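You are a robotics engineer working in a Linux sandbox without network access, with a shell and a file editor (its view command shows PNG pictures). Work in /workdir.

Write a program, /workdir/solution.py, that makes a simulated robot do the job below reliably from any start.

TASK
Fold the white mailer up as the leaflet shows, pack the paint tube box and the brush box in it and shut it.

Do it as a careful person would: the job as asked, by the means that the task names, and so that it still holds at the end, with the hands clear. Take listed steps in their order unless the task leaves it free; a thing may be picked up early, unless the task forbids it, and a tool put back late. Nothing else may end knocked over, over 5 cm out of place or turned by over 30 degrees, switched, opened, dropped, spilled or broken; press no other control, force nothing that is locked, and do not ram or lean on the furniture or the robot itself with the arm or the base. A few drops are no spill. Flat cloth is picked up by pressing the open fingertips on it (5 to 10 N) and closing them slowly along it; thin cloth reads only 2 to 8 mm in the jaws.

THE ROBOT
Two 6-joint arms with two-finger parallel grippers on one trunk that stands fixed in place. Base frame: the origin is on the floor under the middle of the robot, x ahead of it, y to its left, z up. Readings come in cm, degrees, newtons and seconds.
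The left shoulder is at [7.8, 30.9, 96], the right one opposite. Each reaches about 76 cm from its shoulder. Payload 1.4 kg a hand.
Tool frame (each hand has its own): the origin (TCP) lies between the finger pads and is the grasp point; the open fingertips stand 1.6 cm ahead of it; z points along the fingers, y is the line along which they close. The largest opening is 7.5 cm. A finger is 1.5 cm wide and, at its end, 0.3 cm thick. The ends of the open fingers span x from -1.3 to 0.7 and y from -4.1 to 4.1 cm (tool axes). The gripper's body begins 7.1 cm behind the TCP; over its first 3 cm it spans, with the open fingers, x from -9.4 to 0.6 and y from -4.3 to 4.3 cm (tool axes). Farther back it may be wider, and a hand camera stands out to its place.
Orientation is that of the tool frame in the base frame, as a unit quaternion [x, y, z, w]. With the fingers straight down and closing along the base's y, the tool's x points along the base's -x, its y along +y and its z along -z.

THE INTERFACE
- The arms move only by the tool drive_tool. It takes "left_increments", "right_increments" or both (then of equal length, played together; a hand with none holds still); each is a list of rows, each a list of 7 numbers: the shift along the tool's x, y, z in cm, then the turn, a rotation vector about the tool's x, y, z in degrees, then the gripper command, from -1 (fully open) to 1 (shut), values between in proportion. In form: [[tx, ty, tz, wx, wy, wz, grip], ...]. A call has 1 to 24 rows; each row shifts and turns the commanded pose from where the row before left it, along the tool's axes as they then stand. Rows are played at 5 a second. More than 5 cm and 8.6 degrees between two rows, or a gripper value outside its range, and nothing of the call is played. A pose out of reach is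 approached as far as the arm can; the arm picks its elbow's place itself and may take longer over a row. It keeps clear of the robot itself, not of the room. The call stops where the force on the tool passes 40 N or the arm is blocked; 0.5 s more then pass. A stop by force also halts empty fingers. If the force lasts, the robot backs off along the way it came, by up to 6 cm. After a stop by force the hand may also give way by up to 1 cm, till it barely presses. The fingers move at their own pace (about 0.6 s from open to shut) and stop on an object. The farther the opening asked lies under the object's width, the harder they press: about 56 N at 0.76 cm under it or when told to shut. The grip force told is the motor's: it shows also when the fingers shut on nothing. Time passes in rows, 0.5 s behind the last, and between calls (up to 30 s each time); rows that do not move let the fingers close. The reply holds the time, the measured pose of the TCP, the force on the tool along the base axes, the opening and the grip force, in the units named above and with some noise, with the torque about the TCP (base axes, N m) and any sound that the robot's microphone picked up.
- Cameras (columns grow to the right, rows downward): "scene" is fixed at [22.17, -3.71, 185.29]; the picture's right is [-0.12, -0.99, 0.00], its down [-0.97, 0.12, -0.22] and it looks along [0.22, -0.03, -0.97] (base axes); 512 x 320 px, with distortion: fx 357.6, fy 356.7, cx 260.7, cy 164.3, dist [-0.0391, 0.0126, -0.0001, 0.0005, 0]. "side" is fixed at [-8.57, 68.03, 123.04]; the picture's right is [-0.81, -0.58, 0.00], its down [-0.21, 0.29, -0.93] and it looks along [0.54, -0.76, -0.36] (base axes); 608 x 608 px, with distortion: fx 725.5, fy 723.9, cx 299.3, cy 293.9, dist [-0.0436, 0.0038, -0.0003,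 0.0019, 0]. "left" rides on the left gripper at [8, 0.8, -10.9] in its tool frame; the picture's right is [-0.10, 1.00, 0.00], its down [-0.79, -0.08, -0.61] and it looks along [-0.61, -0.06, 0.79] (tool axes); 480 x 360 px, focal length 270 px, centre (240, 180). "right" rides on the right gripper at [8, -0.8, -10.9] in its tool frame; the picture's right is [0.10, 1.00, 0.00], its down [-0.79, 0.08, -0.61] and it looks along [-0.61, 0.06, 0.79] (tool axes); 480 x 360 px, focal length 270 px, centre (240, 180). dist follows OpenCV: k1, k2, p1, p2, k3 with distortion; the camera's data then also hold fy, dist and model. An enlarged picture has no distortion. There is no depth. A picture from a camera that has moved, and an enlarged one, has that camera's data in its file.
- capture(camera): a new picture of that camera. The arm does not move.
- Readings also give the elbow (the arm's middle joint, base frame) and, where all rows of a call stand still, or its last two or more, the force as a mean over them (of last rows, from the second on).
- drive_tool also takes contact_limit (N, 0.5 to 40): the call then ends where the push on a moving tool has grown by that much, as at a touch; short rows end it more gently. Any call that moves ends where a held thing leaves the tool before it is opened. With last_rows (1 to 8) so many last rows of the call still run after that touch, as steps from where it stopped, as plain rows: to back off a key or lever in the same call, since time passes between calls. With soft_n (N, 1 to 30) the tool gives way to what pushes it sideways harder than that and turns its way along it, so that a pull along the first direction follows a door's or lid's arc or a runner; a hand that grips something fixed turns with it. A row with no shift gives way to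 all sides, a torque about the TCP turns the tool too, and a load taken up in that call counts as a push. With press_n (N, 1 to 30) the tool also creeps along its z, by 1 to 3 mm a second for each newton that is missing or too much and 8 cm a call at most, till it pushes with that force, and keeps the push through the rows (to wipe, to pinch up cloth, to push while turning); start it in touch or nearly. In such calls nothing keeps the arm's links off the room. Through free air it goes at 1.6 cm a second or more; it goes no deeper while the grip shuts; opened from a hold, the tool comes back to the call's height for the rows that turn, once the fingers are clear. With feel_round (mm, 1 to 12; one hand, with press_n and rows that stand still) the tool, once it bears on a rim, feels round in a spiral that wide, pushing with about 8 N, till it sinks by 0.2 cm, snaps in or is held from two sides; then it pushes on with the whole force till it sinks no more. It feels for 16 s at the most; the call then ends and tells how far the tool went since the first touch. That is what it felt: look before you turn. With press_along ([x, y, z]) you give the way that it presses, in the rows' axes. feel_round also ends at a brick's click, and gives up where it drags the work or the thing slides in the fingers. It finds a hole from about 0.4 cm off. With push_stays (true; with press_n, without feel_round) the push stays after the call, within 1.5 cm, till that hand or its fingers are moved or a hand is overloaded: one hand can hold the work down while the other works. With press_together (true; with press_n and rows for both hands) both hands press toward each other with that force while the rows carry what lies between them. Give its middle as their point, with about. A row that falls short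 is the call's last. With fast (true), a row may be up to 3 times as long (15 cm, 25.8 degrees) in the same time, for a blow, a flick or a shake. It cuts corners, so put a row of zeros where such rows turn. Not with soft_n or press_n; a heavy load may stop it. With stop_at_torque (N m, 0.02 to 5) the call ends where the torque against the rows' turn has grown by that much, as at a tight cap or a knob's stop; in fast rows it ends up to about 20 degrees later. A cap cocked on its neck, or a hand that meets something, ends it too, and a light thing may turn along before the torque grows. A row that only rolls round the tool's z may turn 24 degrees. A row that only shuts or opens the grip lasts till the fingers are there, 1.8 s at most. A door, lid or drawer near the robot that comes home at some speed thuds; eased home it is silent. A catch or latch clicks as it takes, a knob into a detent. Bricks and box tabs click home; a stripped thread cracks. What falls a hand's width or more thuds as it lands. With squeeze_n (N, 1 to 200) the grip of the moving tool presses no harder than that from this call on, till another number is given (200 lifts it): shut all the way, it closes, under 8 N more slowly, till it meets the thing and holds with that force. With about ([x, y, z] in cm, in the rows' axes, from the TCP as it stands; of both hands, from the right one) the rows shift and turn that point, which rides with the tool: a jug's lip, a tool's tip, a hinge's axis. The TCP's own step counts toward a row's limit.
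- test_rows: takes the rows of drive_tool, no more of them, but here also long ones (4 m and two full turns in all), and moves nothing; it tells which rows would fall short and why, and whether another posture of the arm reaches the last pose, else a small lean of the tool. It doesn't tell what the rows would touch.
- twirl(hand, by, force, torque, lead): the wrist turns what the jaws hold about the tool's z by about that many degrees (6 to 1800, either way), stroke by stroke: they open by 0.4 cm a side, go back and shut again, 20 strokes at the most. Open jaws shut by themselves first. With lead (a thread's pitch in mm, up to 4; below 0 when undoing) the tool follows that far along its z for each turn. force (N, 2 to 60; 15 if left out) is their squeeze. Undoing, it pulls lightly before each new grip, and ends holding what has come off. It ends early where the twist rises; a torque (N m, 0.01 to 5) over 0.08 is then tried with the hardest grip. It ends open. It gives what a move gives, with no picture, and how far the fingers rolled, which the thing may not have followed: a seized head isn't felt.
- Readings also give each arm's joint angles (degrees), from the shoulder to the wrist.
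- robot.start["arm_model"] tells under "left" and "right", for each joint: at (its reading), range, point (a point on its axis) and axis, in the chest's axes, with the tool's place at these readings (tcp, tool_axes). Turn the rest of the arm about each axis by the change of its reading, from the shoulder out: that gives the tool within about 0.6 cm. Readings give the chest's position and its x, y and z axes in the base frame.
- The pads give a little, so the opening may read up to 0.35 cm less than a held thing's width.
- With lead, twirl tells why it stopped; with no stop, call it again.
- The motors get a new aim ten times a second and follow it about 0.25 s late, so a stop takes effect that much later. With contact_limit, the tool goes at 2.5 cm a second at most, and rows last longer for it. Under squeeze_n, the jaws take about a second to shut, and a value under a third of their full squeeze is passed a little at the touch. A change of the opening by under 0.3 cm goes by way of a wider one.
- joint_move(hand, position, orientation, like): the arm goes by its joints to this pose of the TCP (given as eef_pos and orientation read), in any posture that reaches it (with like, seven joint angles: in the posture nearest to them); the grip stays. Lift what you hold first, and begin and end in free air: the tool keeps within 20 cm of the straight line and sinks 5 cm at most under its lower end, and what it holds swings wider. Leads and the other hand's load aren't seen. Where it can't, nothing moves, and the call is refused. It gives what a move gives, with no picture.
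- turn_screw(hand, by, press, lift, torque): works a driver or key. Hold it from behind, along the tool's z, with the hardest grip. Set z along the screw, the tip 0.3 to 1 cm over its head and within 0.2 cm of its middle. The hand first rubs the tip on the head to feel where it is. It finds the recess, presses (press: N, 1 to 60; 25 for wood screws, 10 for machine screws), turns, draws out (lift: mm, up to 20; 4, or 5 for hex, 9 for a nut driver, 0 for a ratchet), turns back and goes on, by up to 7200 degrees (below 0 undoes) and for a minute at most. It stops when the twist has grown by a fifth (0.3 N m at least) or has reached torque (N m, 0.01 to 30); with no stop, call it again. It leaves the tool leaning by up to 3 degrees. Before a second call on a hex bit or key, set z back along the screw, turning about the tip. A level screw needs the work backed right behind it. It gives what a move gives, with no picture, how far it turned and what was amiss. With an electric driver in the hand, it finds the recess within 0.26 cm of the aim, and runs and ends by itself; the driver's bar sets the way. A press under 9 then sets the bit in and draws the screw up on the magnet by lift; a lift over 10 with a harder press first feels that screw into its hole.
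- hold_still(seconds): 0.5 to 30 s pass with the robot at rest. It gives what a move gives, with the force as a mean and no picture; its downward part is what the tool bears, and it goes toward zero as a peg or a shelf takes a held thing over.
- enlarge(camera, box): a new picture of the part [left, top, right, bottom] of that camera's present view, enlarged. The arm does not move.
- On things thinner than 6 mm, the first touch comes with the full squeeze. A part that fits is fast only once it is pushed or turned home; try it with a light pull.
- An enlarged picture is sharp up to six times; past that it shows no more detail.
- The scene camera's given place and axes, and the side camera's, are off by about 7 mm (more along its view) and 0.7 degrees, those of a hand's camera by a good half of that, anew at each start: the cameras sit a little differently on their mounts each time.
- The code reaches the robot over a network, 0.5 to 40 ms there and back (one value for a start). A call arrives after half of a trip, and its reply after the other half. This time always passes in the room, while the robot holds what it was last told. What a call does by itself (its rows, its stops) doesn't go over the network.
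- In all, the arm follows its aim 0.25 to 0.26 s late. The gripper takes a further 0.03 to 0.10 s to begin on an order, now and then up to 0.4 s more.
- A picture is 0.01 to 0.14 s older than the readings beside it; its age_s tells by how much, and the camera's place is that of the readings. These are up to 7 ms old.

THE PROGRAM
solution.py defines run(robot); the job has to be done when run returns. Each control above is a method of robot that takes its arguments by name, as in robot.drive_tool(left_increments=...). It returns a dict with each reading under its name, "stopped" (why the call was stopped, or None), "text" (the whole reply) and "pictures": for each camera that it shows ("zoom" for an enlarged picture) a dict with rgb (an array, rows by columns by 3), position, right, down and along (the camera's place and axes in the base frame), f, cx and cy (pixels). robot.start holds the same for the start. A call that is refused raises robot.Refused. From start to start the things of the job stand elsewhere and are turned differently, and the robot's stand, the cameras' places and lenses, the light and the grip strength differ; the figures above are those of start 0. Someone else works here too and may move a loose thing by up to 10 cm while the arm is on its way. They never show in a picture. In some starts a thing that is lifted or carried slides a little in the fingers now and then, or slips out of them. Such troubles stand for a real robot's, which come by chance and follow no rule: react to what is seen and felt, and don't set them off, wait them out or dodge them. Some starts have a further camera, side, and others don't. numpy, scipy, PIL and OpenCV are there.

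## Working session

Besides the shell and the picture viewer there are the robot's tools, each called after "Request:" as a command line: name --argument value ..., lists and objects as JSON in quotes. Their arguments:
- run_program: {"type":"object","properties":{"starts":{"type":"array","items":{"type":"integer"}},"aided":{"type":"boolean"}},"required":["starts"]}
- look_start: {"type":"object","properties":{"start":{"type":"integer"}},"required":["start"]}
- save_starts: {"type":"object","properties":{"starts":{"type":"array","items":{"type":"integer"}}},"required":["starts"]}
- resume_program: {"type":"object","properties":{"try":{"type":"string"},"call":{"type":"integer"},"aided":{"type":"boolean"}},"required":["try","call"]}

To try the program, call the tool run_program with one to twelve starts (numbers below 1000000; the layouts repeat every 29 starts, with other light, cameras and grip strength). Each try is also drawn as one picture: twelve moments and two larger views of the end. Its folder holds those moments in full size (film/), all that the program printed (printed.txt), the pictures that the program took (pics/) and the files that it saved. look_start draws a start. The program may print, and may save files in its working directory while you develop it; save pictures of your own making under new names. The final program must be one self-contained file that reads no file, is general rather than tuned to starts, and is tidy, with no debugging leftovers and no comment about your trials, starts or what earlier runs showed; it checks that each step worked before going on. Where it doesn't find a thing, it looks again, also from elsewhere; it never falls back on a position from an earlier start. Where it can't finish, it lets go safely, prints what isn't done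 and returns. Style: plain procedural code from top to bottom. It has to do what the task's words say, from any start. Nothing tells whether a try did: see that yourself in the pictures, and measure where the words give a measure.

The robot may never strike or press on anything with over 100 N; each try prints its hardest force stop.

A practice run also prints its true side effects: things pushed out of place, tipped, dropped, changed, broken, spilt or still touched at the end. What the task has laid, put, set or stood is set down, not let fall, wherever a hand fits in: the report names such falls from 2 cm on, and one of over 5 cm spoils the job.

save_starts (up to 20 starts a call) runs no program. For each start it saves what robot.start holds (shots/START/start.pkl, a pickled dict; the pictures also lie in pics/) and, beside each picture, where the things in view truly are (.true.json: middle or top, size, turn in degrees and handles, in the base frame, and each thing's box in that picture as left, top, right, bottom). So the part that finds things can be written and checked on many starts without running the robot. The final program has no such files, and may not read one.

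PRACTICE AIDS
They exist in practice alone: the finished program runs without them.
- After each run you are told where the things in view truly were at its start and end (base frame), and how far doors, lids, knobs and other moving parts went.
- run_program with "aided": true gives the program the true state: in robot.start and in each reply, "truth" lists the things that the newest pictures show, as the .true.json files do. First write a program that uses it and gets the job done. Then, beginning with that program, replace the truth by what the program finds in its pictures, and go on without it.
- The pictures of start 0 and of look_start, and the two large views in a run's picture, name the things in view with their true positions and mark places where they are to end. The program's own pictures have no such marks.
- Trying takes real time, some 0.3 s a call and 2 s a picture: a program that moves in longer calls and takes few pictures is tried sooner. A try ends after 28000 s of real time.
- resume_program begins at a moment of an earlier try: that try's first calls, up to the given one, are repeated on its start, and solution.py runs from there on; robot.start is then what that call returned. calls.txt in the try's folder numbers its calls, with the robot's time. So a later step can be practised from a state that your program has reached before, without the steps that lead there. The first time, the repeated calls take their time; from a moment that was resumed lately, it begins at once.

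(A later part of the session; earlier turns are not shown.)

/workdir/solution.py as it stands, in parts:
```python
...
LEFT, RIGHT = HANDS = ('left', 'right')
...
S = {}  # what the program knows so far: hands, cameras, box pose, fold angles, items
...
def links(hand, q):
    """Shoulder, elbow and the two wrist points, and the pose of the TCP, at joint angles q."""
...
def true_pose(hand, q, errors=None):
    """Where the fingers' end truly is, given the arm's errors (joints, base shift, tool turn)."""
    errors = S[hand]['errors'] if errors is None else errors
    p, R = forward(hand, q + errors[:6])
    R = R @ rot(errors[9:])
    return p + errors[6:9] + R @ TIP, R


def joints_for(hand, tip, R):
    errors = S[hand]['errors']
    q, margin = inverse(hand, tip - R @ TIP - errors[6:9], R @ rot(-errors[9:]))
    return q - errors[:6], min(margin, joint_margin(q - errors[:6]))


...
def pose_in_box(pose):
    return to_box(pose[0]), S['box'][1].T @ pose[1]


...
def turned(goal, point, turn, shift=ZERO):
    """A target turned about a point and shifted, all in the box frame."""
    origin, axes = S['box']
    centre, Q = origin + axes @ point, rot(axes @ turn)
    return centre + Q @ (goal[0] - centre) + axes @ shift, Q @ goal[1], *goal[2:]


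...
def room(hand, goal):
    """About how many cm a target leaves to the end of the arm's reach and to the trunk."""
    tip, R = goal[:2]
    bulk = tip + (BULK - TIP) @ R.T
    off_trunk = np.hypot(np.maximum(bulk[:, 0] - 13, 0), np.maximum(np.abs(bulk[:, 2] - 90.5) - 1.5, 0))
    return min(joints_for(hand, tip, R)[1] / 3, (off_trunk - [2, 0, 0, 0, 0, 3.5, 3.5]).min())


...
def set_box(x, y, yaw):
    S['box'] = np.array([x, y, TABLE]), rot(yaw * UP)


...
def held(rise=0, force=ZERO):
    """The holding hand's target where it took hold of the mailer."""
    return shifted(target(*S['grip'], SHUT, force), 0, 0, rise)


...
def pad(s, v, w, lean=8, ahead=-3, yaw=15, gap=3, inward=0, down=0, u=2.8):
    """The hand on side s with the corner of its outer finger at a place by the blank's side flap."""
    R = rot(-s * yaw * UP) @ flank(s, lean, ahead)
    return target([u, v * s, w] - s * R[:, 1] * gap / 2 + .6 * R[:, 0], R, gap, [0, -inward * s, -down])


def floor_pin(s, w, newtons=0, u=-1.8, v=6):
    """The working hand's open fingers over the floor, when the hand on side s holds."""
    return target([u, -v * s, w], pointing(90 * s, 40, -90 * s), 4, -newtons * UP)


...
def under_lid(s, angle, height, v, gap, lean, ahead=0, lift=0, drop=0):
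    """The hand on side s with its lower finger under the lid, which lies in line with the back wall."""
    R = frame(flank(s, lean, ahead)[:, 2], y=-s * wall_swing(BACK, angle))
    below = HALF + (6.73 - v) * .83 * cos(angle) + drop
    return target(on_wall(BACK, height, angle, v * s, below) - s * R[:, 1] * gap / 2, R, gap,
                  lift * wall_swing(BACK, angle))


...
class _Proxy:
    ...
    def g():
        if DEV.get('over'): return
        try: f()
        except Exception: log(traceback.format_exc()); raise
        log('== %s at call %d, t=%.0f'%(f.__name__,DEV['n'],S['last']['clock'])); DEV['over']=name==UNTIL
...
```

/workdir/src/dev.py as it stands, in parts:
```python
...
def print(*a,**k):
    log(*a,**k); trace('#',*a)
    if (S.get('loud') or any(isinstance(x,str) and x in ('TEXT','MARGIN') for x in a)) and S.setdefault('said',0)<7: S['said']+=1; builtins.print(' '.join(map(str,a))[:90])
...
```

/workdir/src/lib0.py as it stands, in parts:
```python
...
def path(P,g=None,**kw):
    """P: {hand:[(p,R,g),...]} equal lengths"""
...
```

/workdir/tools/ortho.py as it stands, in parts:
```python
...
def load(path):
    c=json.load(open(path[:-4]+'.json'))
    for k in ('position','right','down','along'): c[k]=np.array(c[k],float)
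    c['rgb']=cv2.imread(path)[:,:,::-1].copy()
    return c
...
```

```bash
cd /workdir; sed -n '49,56p;86,87p' runs/066_start14/calls.txt | cut -c1-260; grep -rh "meet the robot" runs/*/log.txt | cut -c1-200 | sort | uniq | tail -20; cat > /tmp/r.py <<'EOF'
import sys,pickle,glob,json; sys.path.insert(0,'/workdir')
import solution as M
from solution import *
d=pickle.load(open(glob.glob('runs/066_start14/d048*')[0],'rb')); S.update(d['S'])
S['grip']=pose_in_box(true_pose(LEFT,S[LEFT]['q']))
for x,y in ((30,8),(29.8,3),(29.8,2),(29.8,-2),(29.8,-5),(32,2),(34,2)):
    set_box(x,y,0)
    T=[turned(held(), [4.4, 0, 0], [0, a, 0], [0, 0, -.3 * a / 45]) for a in np.linspace(0, 45, 4)]
    print(x,y,[round(room(LEFT,g),1) for g in T],joints_for(LEFT,*T[0][:2])[0],joints_for(LEFT,*T[-1][:2])[0], links(LEFT,joints_for(LEFT,*T[0][:2])[0])[0].ravel())
for k in range(20):
    t=json.load(open(glob.glob(f'shots/{k}/**/*scene*.true.json',recursive=True)[0])); t=t if isinstance(t,list) else t['things']
    b=[a for a in t if a['name']=='white mailer'][0]; l=[a for a in t if 'leaflet' in a['name']]
    print(k,b['centre'][:2],b['yaw']+90,[(a['name'],a['centre'],a['yaw']+90,a.get('size')) for a in l])
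EOF
python3 /tmp/r.py
```

```text
49 75.0 s drive_tool
50 75.8 s joint_move
51 76.5 s joint_move
52 77.3 s drive_tool
53 78.0 s joint_move
54 81.8 s drive_tool
55 82.5 s joint_move
56 83.8 s drive_tool
86 125.2 s drive_tool
87 128.1 s drive_tool
351 TEXT ["left hand out of reach, approached as far as the arm can: row 3 (row 3: the arm would meet the robot's body; s"]
351 TEXT ["right hand out of reach, approached as far as the arm can: row 7 (row 7: the arm would meet the robot's body; short by 1.0 cm and 3.0 degrees)"]
353 TEXT ["left hand out of reach, approached as far as the arm can: row 1 (row 1: the arm would meet the robot's body; s", 'right hand out of reach, approached as far as the arm can: row 1 (row 1: jo
353 TEXT ["left hand out of reach, approached as far as the arm can: row 1 (row 1: the arm would meet the robot's body; s"]
358 TEXT ["left hand out of reach, approached as far as the arm can: row 1 (row 1: the arm would meet the robot's body; s", 'right hand out of reach, approached as far as the arm can: row 1 (row 1: jo
363 TEXT ["left hand out of reach, approached as far as the arm can: row 1 (row 1: the arm would meet the robot's body; s", 'right hand out of reach, approached as far as the arm can: row 1 (row 1: jo
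368 TEXT ["left hand out of reach, approached as far as the arm can: row 1 (row 1: the arm would meet the robot's body; s", 'right hand out of reach, approached as far as the arm can: row 1 (row 1: jo
373 TEXT ["left hand out of reach, approached as far as the arm can: row 1 (row 1: the arm would meet the robot's body; s", 'right hand out of reach, approached as far as the arm can: row 1 (row 1: jo
376 TEXT ["left hand out of reach, approached as far as the arm can: row 1 (row 1: the arm would meet the robot's body; s", 'right hand out of reach, approached as far as the arm can: row 1 (row 1: jo
386 TEXT ["left hand out of reach, approached as far as the arm can: row 1 (row 1: the arm would meet the robot's body; s", 'right hand out of reach, approached as far as the arm can: row 1 (row 1: jo
39 TEXT ["left hand out of reach, approached as far as the arm can: row 3 (row 3: the arm would meet the robot's body; short by 1.2 cm and 3.0 degrees)"]
392 TEXT ["left hand out of reach, approached as far as the arm can: row 1 (row 1: the arm would meet the robot's body; s", 'right hand out of reach, approached as far as the arm can: row 1 (row 1: jo
395 TEXT ["left hand out of reach, approached as far as the arm can: row 1 (row 1: the arm would meet the robot's body; s", 'right hand out of reach, approached as far as the arm can: row 1 (row 1: jo
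49 raise_back_off_table:8 TEXT ["left hand out of reach, approached as far as the arm can: row 7 (row 7: the arm would meet the robot's body; s"]
52 raise_back_off_table:10 TEXT ["left hand out of reach, approached as far as the arm can: row 1 (row 1: the arm would meet the robot's body; s"]
54 raise_back_off_table:11 TEXT ["left hand out of reach, approached as far as the arm can: row 16 (row 16: the arm would meet the robot's body;"]
84 TEXT ["right hand out of reach, approached as far as the arm can: row 6 (row 6: the arm would meet the robot's body; short by 2.4 cm and 2.0 degrees)"]
87 TEXT ["right hand out of reach, approached as far as the arm can: row 2 (row 2: the arm would meet the robot's body; short by 1.0 cm and 1.0 degrees)"]
93 TEXT ["right hand out of reach, approached as far as the arm can: row 9 (row 9: the arm would meet the robot's body; short by 1.0 cm and 0.0 degrees)"]
98 TEXT ["left hand out of reach, approached as far as the arm can: row 8 (row 8: the arm would meet the robot's body; short by 0.5 cm and 0.0 degrees)"]
30 8 [np.float64(6.8), np.float64(6.7), np.float64(7.7), np.float64(11.1)] [-16.5  34.5 154.1 -32.8  38.3  12.1] [-11.2  43.4 115.   37.7  49.4  17.1] [  7.9  30.6  96.   22.2  34.8 117.8  24.4  35.5  92.6  27.3  36.3  85.9]
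29.8 3 [np.float64(5.2), np.float64(6.5), np.float64(7.5), np.float64(10.9)] [ -3.8  37.2 159.  -52.   45.4  27.8] [ -2.5  40.9 119.9  28.   48.   28.4] [  8.   30.1  96.   23.9  31.2 117.   22.9  31.1  91.8  27.2  31.4  85.8]
29.8 2 [np.float64(5.0), np.float64(6.5), np.float64(7.5), np.float64(10.9)] [ -1.1  37.8 159.4 -55.   47.1  30.6] [ -0.7  40.6 120.6  26.1  47.9  30.7] [  8.   30.   96.   24.2  30.3 116.8  22.7  30.3  91.7  27.2  30.4  85.8]
29.8 -2 [np.float64(5.0), np.float64(6.5), np.float64(7.5), np.float64(10.9)] [  9.5  40.  159.6 -63.4  54.6  40.3] [  6.4  39.8 122.2  18.9  47.8  40.2] [  8.   29.7  96.   24.7  26.9 116.2  22.2  27.3  91.1  27.2  26.4  85.8]
29.8 -5 [np.float64(5.4), np.float64(6.5), np.float64(7.5), np.float64(10.9)] [ 17.1  41.  158.5 -66.4  60.3  46.2] [ 11.6  39.8 122.5  14.1  48.2  47.1] [  7.9  29.4  96.   24.5  24.3 115.9  22.1  25.   90.8  27.2  23.5  85.8]
32 2 [np.float64(6.7), np.float64(8.3), np.float64(9.6), np.float64(13.1)] [ -1.   37.8 154.5 -50.   47.2  30.7] [ -0.7  43.4 114.4  29.4  47.9  30.8] [  8.   30.   96.   24.2  30.3 116.9  24.8  30.3  91.7  29.4  30.4  85.8]
34 2 [np.float64(8.2), np.float64(10.0), np.float64(11.6), np.float64(15.1)] [ -0.9  38.3 149.8 -45.9  47.3  30.8] [ -0.7  46.1 108.5  32.6  47.9  30.8] [  8.   30.   96.   24.3  30.3 116.7  26.8  30.3  91.6  31.4  30.4  85.8]
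0 [41.1, -4.9] -1.0 []
1 [46.3, 4.8] 1.0 []
2 [48.6, 7.9] -21.0 []
3 [46.5, 9.5] -12.0 []
4 [32.0, 8.4] 10.0 []
5 [37.4, 7.3] 2.0 []
6 [45.8, -4.6] 23.0 []
7 [28.4, 5.0] -18.0 []
8 [31.9, -2.1] -20.0 []
9 [42.7, 1.8] 8.0 []
10 [37.7, -2.8] 1.0 []
11 [40.1, 12.0] -22.0 []
12 [36.7, 13.3] -27.0 []
13 [43.4, -4.2] 7.0 []
14 [29.6, 8.1] -10.0 [('mailer leaflet', [66.0, 9.4, 87.3], -9.0, [42.0, 19.3, 26.5])]
15 [49.0, 3.8] 1.0 []
16 [46.7, 13.9] -18.0 []
17 [38.4, 11.6] 1.0 []
18 [33.4, 14.0] -27.0 []
19 [42.1, -0.9] 21.0 []
```

```bash
cd /workdir; cat > /tmp/r.py <<'EOF'
import sys,pickle,glob,json,numpy as np
for k in range(20):
    T={}
    for f in glob.glob(f'shots/{k}/**/*.true.json',recursive=True):
        t=json.load(open(f)); t=t if isinstance(t,list) else t['things']
        T.update({a['name']:a for a in t})
    b=T['white mailer']; l=T.get('mailer leaflet')
    if l: print(k,b['centre'][:2],b['yaw']+90,l['centre'],l['yaw']+90,l['size'],'foot %.1f'%(l['centre'][0]-l['size'][1]/2), 'ahead %.1f'%(l['centre'][0]-l['size'][1]/2-b['centre'][0]))
import cv2
ims=[cv2.imread(glob.glob(f'shots/{k}/**/*scene.png',recursive=True)[0])[0:320,96:416] for k in (7,8,4,18)]
cv2.imwrite('v/a.png',np.hstack(ims))
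EOF
python3 /tmp/r.py
```

```text
14 [29.6, 8.1] -10.0 [66.0, 9.4, 87.3] -9.0 [42.0, 19.3, 26.5] foot 56.4 ahead 26.8
```

View /workdir/v/a.png

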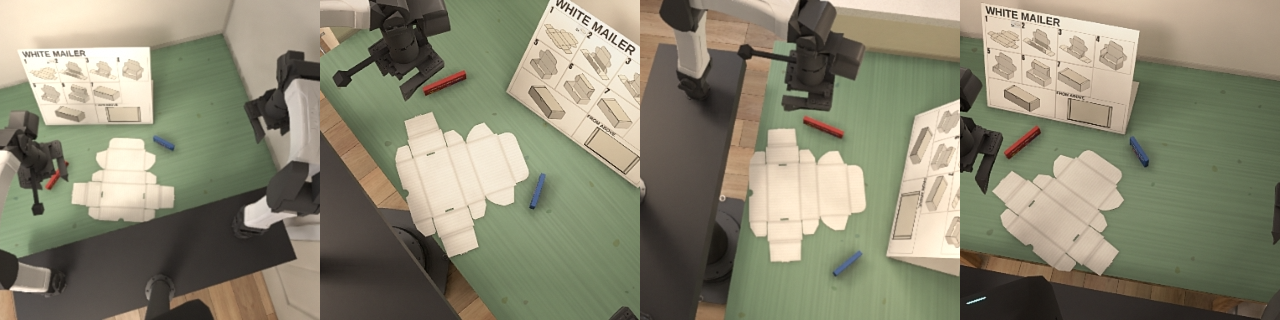

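```bash
cd /workdir; cat > /tmp/r.py <<'EOF'
import sys,pickle,glob,json; sys.path.insert(0,'/workdir')
import solution as M
from solution import *
d=pickle.load(open(glob.glob('runs/066_start14/d048*')[0],'rb')); S.update(d['S'])
S['grip']=pose_in_box(true_pose(LEFT,S[LEFT]['q']))
def w2(h,g): return links(h,joints_for(h,*g[:2])[0])[0][2]
for x,y,yaw in ((29.8,2,0),(29.8,2,-6),(29.8,2,-12),(30.5,2,-8),(28.4,5,-18),(33,2,-6),(32,8,10),(31.9,-2,-20)):
    set_box(x,y,yaw)
    print(x,y,yaw,w2(LEFT,held()),w2(LEFT,pad(1,18.4,0)),w2(LEFT,pad(1,18.35,1.4,31,30)),'pin',w2(RIGHT,floor_pin(1,.25)),w2(RIGHT,floor_pin(1,10,0,1.2,16)),'lid',w2(LEFT,under_lid(1,90,11.2,1.5,1,55)))
EOF
python3 /tmp/r.py;  grep -E '^(# )?(10[6-9]|11[0-9]|12[0-9]|13[0-3]) ' runs/066_start60/trace.txt | cut -c1-200
```

```text
29.8 2 0 [22.7 30.3 91.7] [38.7 20.2 99.2] [26.6 29.6 97.9] pin [ 25.5 -14.2  97.6] [ 29.7 -22.6 108.1] lid [ 31.1  17.7 105.6]
29.8 2 -6 [26.1 30.5 92. ] [40.6 19.3 99.1] [29.9 29.5 98.1] pin [ 23.8 -14.3  97.4] [ 26.5 -22.9 108. ] lid [ 33.2  16.9 106. ]
29.8 2 -12 [29.6 30.4 92.4] [42.4 18.1 99.1] [33.2 29.2 98.2] pin [ 22.2 -14.3  97.2] [ 23.4 -23.  107.8] lid [ 35.3  15.9 106.3]
30.5 2 -8 [27.9 30.5 92.1] [41.9 18.9 99.1] [31.7 29.5 98.1] pin [ 24.  -14.2  97.3] [ 26.2 -22.9 107.9] lid [ 34.6  16.5 106.1]
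28.4 5 -18 [32.6 32.8 93. ] [42.8 19.9 99.1] [35.6 31.4 98.5] pin [ 19.7 -11.5  96.9] [ 19.  -20.7 107.2] lid [ 36.6  17.4 106.6]
33 2 -6 [29.3 30.5 92. ] [43.8 19.3 99.1] [33.1 29.5 98. ] pin [ 27.  -14.   97.5] [ 29.9 -22.8 108. ] lid [ 36.6  16.7 106. ]
32 8 10 [20.6 34.2 92. ] [37.7 27.4 99.2] [24.5 34.4 98.1] pin [30.6 -8.1 97.8] [ 36.3 -16.1 108.1] lid [ 30.8  23.5 105.7]
31.9 -2 -20 [35.6 26.3 92.3] [46.6 12.4 99. ] [39.  24.5 98.2] pin [ 22.2 -17.2  97.1] [ 22.1 -25.9 107.8] lid [ 39.7  10.7 106.4]
# 108 crease_front:19 sc 115/5 moved [ 0.2 -0. ] e [-0.8 -0. ] -1.3 front 81(83) back 88(88) | back=88 front=83 @45.0 -10.3 y-10 t0
109 fold_ears:3 l [-6.6  5.8  8.6] e[ 0.1 -0.   0.1] F[1 0 0] g0.00 r [ 4.6 -1.8 10.7] e[-0.1 -0.1 -0.5] F[-1  3 12] g0.19 | back=87 front=83 @45.0 -10.3 y-10 t0
110 fold_flap:16 l [-6.4 11.   1.5] e[0.2 0.1 0.2] F[-1  1  1] g0.00 r [ 4.6 -1.8 10.7] e[-0.1 -0.1 -0.5] F[ 0  3 12] g0.19 | back=87 front=83 @45.0 -10.3 y-10 t0
111 fold_flap:17 l [-2.2  9.8  2.3] e[0.2 0.1 0.3] F[-2  1  0] g0.00 r [ 4.7 -1.8 10.7] e[-0.1 -0.1 -0.5] F[-2  2 12] g0.19 | back=90 front=87 Lfe=50 @45.0 -10.4 y-10 t2
112 fold_flap:20 l [-3.8  8.9  3.6] e[ 1.  -0.4  1. ] F[-1  0  2] g4.44 r [ 4.7 -1.9 10.7] e[-0.1 -0.1 -0.5] F[-1  2 13] g0.19 | back=87 front=77 Lfe=30 @45.0 -10.4 y-10 t0
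113 insist:11 l [-4.6  9.2  3.1] e[ 0.2 -0.1  0.5] F[0 0 0] g4.44 r [ 4.7 -1.9 10.7] e[-0.1 -0.1 -0.5] F[-1  2 13] g0.19 | back=87 front=77 Lfe=30 @45.0 -10.4 y-10 t0
114 fold_flap:23 l [-4.   8.1  3.1] e[ 0.1 -0.3  0.4] F[-1  0  0] g3.83 r [ 4.7 -1.9 10.7] e[-0.1 -0.1 -0.5] F[ 0  2 13] g0.19 | back=87 front=77 Lfe=30 @45.0 -10.4 y-10 t0
115 fold_flap:23 l [-3.9  7.5  2.9] e[-0.3  0.3  0.1] F[-3  2  1] g2.83 r [ 4.7 -1.9 10.7] e[-0.1 -0.1 -0.5] F[ 0  2 12] g0.19 | back=87 front=80 Lfe=30 @45.0 -10.4 y-10 t0
116 insist:11 l [-3.8  7.5  2.9] e[-0.2  0.3  0.1] F[-3  2  1] g2.83 r [ 4.7 -1.9 10.7] e[-0.1 -0.1 -0.5] F[ 0  3 12] g0.19 | back=87 front=80 Lfe=30 @45.0 -10.4 y-10 t0
117 fold_flap:25 l [-4.8  5.6  2.6] e[-0.3  0.2 -0.1] F[1 0 0] g0.24 r [ 4.7 -1.9 10.7] e[-0.1 -0.2 -0.5] F[-1  2 12] g0.19 | back=87 front=83 Lfe=4 @45.0 -10.4 y-10 t0
118 fold_flap:28 l [-4.8 14.8  6.2] e[0.1 0.1 0.2] F[0 0 0] g4.43 r [ 4.7 -1.9 10.7] e[-0.1 -0.2 -0.5] F[ 0  0 12] g0.19 | back=87 front=83 Lfe=14 @45.0 -10.4 y-10 t0
# 118 FLAP MISSED fold_ear:6
# 121 fold_ear:8 sc 168/4 moved [-0.1 -0.2] e [-0.8 -0.1] -1.1 Lfe 10(14) front 85(83) back 87(87) | back=87 front=83 Lfe=14 @45.0 -10.4 y-10 t0
122 fold_flap:16 l [-6.5 11.1  1.6] e[0.  0.2 0.1] F[-1  1  1] g0.00 r [ 4.7 -1.8 10.7] e[-0.1 -0.2 -0.5] F[ 0  2 13] g0.19 | back=87 front=83 Lfe=14 @45.0 -10.4 y-10 t0
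123 fold_flap:17 l [-1.8  9.7  2.3] e[ 0.5 -0.1  0.5] F[-3  1  1] g0.00 r [ 4.7 -1.8 10.7] e[-0.1 -0.2 -0.5] F[-1  2 12] g0.19 | back=87 front=83 Lfe=60 @45.0 -10.4 y-10 t0
124 fold_flap:20 l [-3.8  8.7  3.3] e[ 0.8 -0.6  0.7] F[-1  0 -1] g4.37 r [ 4.7 -1.8 10.7] e[-0.1 -0.2 -0.5] F[ 0  2 14] g0.19 | back=87 front=78 Lfe=32 @45.0 -10.5 y-10 t0
125 insist:11 l [-4.4  9.2  3. ] e[ 0.2 -0.1  0.3] F[1 0 1] g4.37 r [ 4.7 -1.8 10.7] e[-0.1 -0.2 -0.5] F[ 0  2 12] g0.19 | back=87 front=78 Lfe=32 @45.0 -10.5 y-10 t0
126 fold_flap:23 l [-3.8  8.1  3. ] e[ 0.2 -0.3  0.3] F[-1  0 -1] g3.78 r [ 4.7 -1.8 10.7] e[-0.1 -0.2 -0.5] F[ 1  2 12] g0.19 | back=87 front=78 Lfe=32 @45.0 -10.5 y-10 t0
127 fold_flap:23 l [-3.6  7.6  2.6] e[-0.2  0.4 -0.1] F[-2  2  1] g2.80 r [ 4.7 -1.8 10.7] e[-0.1 -0.2 -0.5] F[ 0  2 12] g0.19 | back=87 front=83 Lfe=32 @45.0 -10.5 y-10 t0
128 insist:11 l [-3.6  7.6  2.6] e[-0.1  0.4 -0.1] F[-2  2  1] g2.80 r [ 4.7 -1.8 10.7] e[-0.1 -0.2 -0.5] F[ 0  1 12] g0.19 | back=87 front=84 Lfe=32 @45.0 -10.5 y-10 t0
129 fold_flap:25 l [-4.7  5.5  2.6] e[-0.3  0.1 -0. ] F[1 1 0] g0.27 r [ 4.7 -1.8 10.7] e[-0.1 -0.2 -0.5] F[ 0  1 13] g0.19 | back=87 front=86 Lfe=5 @45.0 -10.5 y-10 t0
130 fold_flap:28 l [-4.4 14.8  5.9] e[ 0.   0.1 -0.1] F[ 3  0 -1] g4.38 r [ 4.8 -1.8 10.7] e[-0.  -0.2 -0.5] F[ 0  0 13] g0.19 | back=87 front=83 Lfe=12 @45.0 -10.5 y-10 t0
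# 130 FLAP MISSED fold_ear:6
# 133 fold_ear:8 sc 165/4 moved [ 0.  -0.1] e [-0.8 -0.1] -1.1 Lfe 8(12) front 86(83) back 87(87) | back=87 front=83 Lfe=12 @45.0 -10.5 y-10 t0
```

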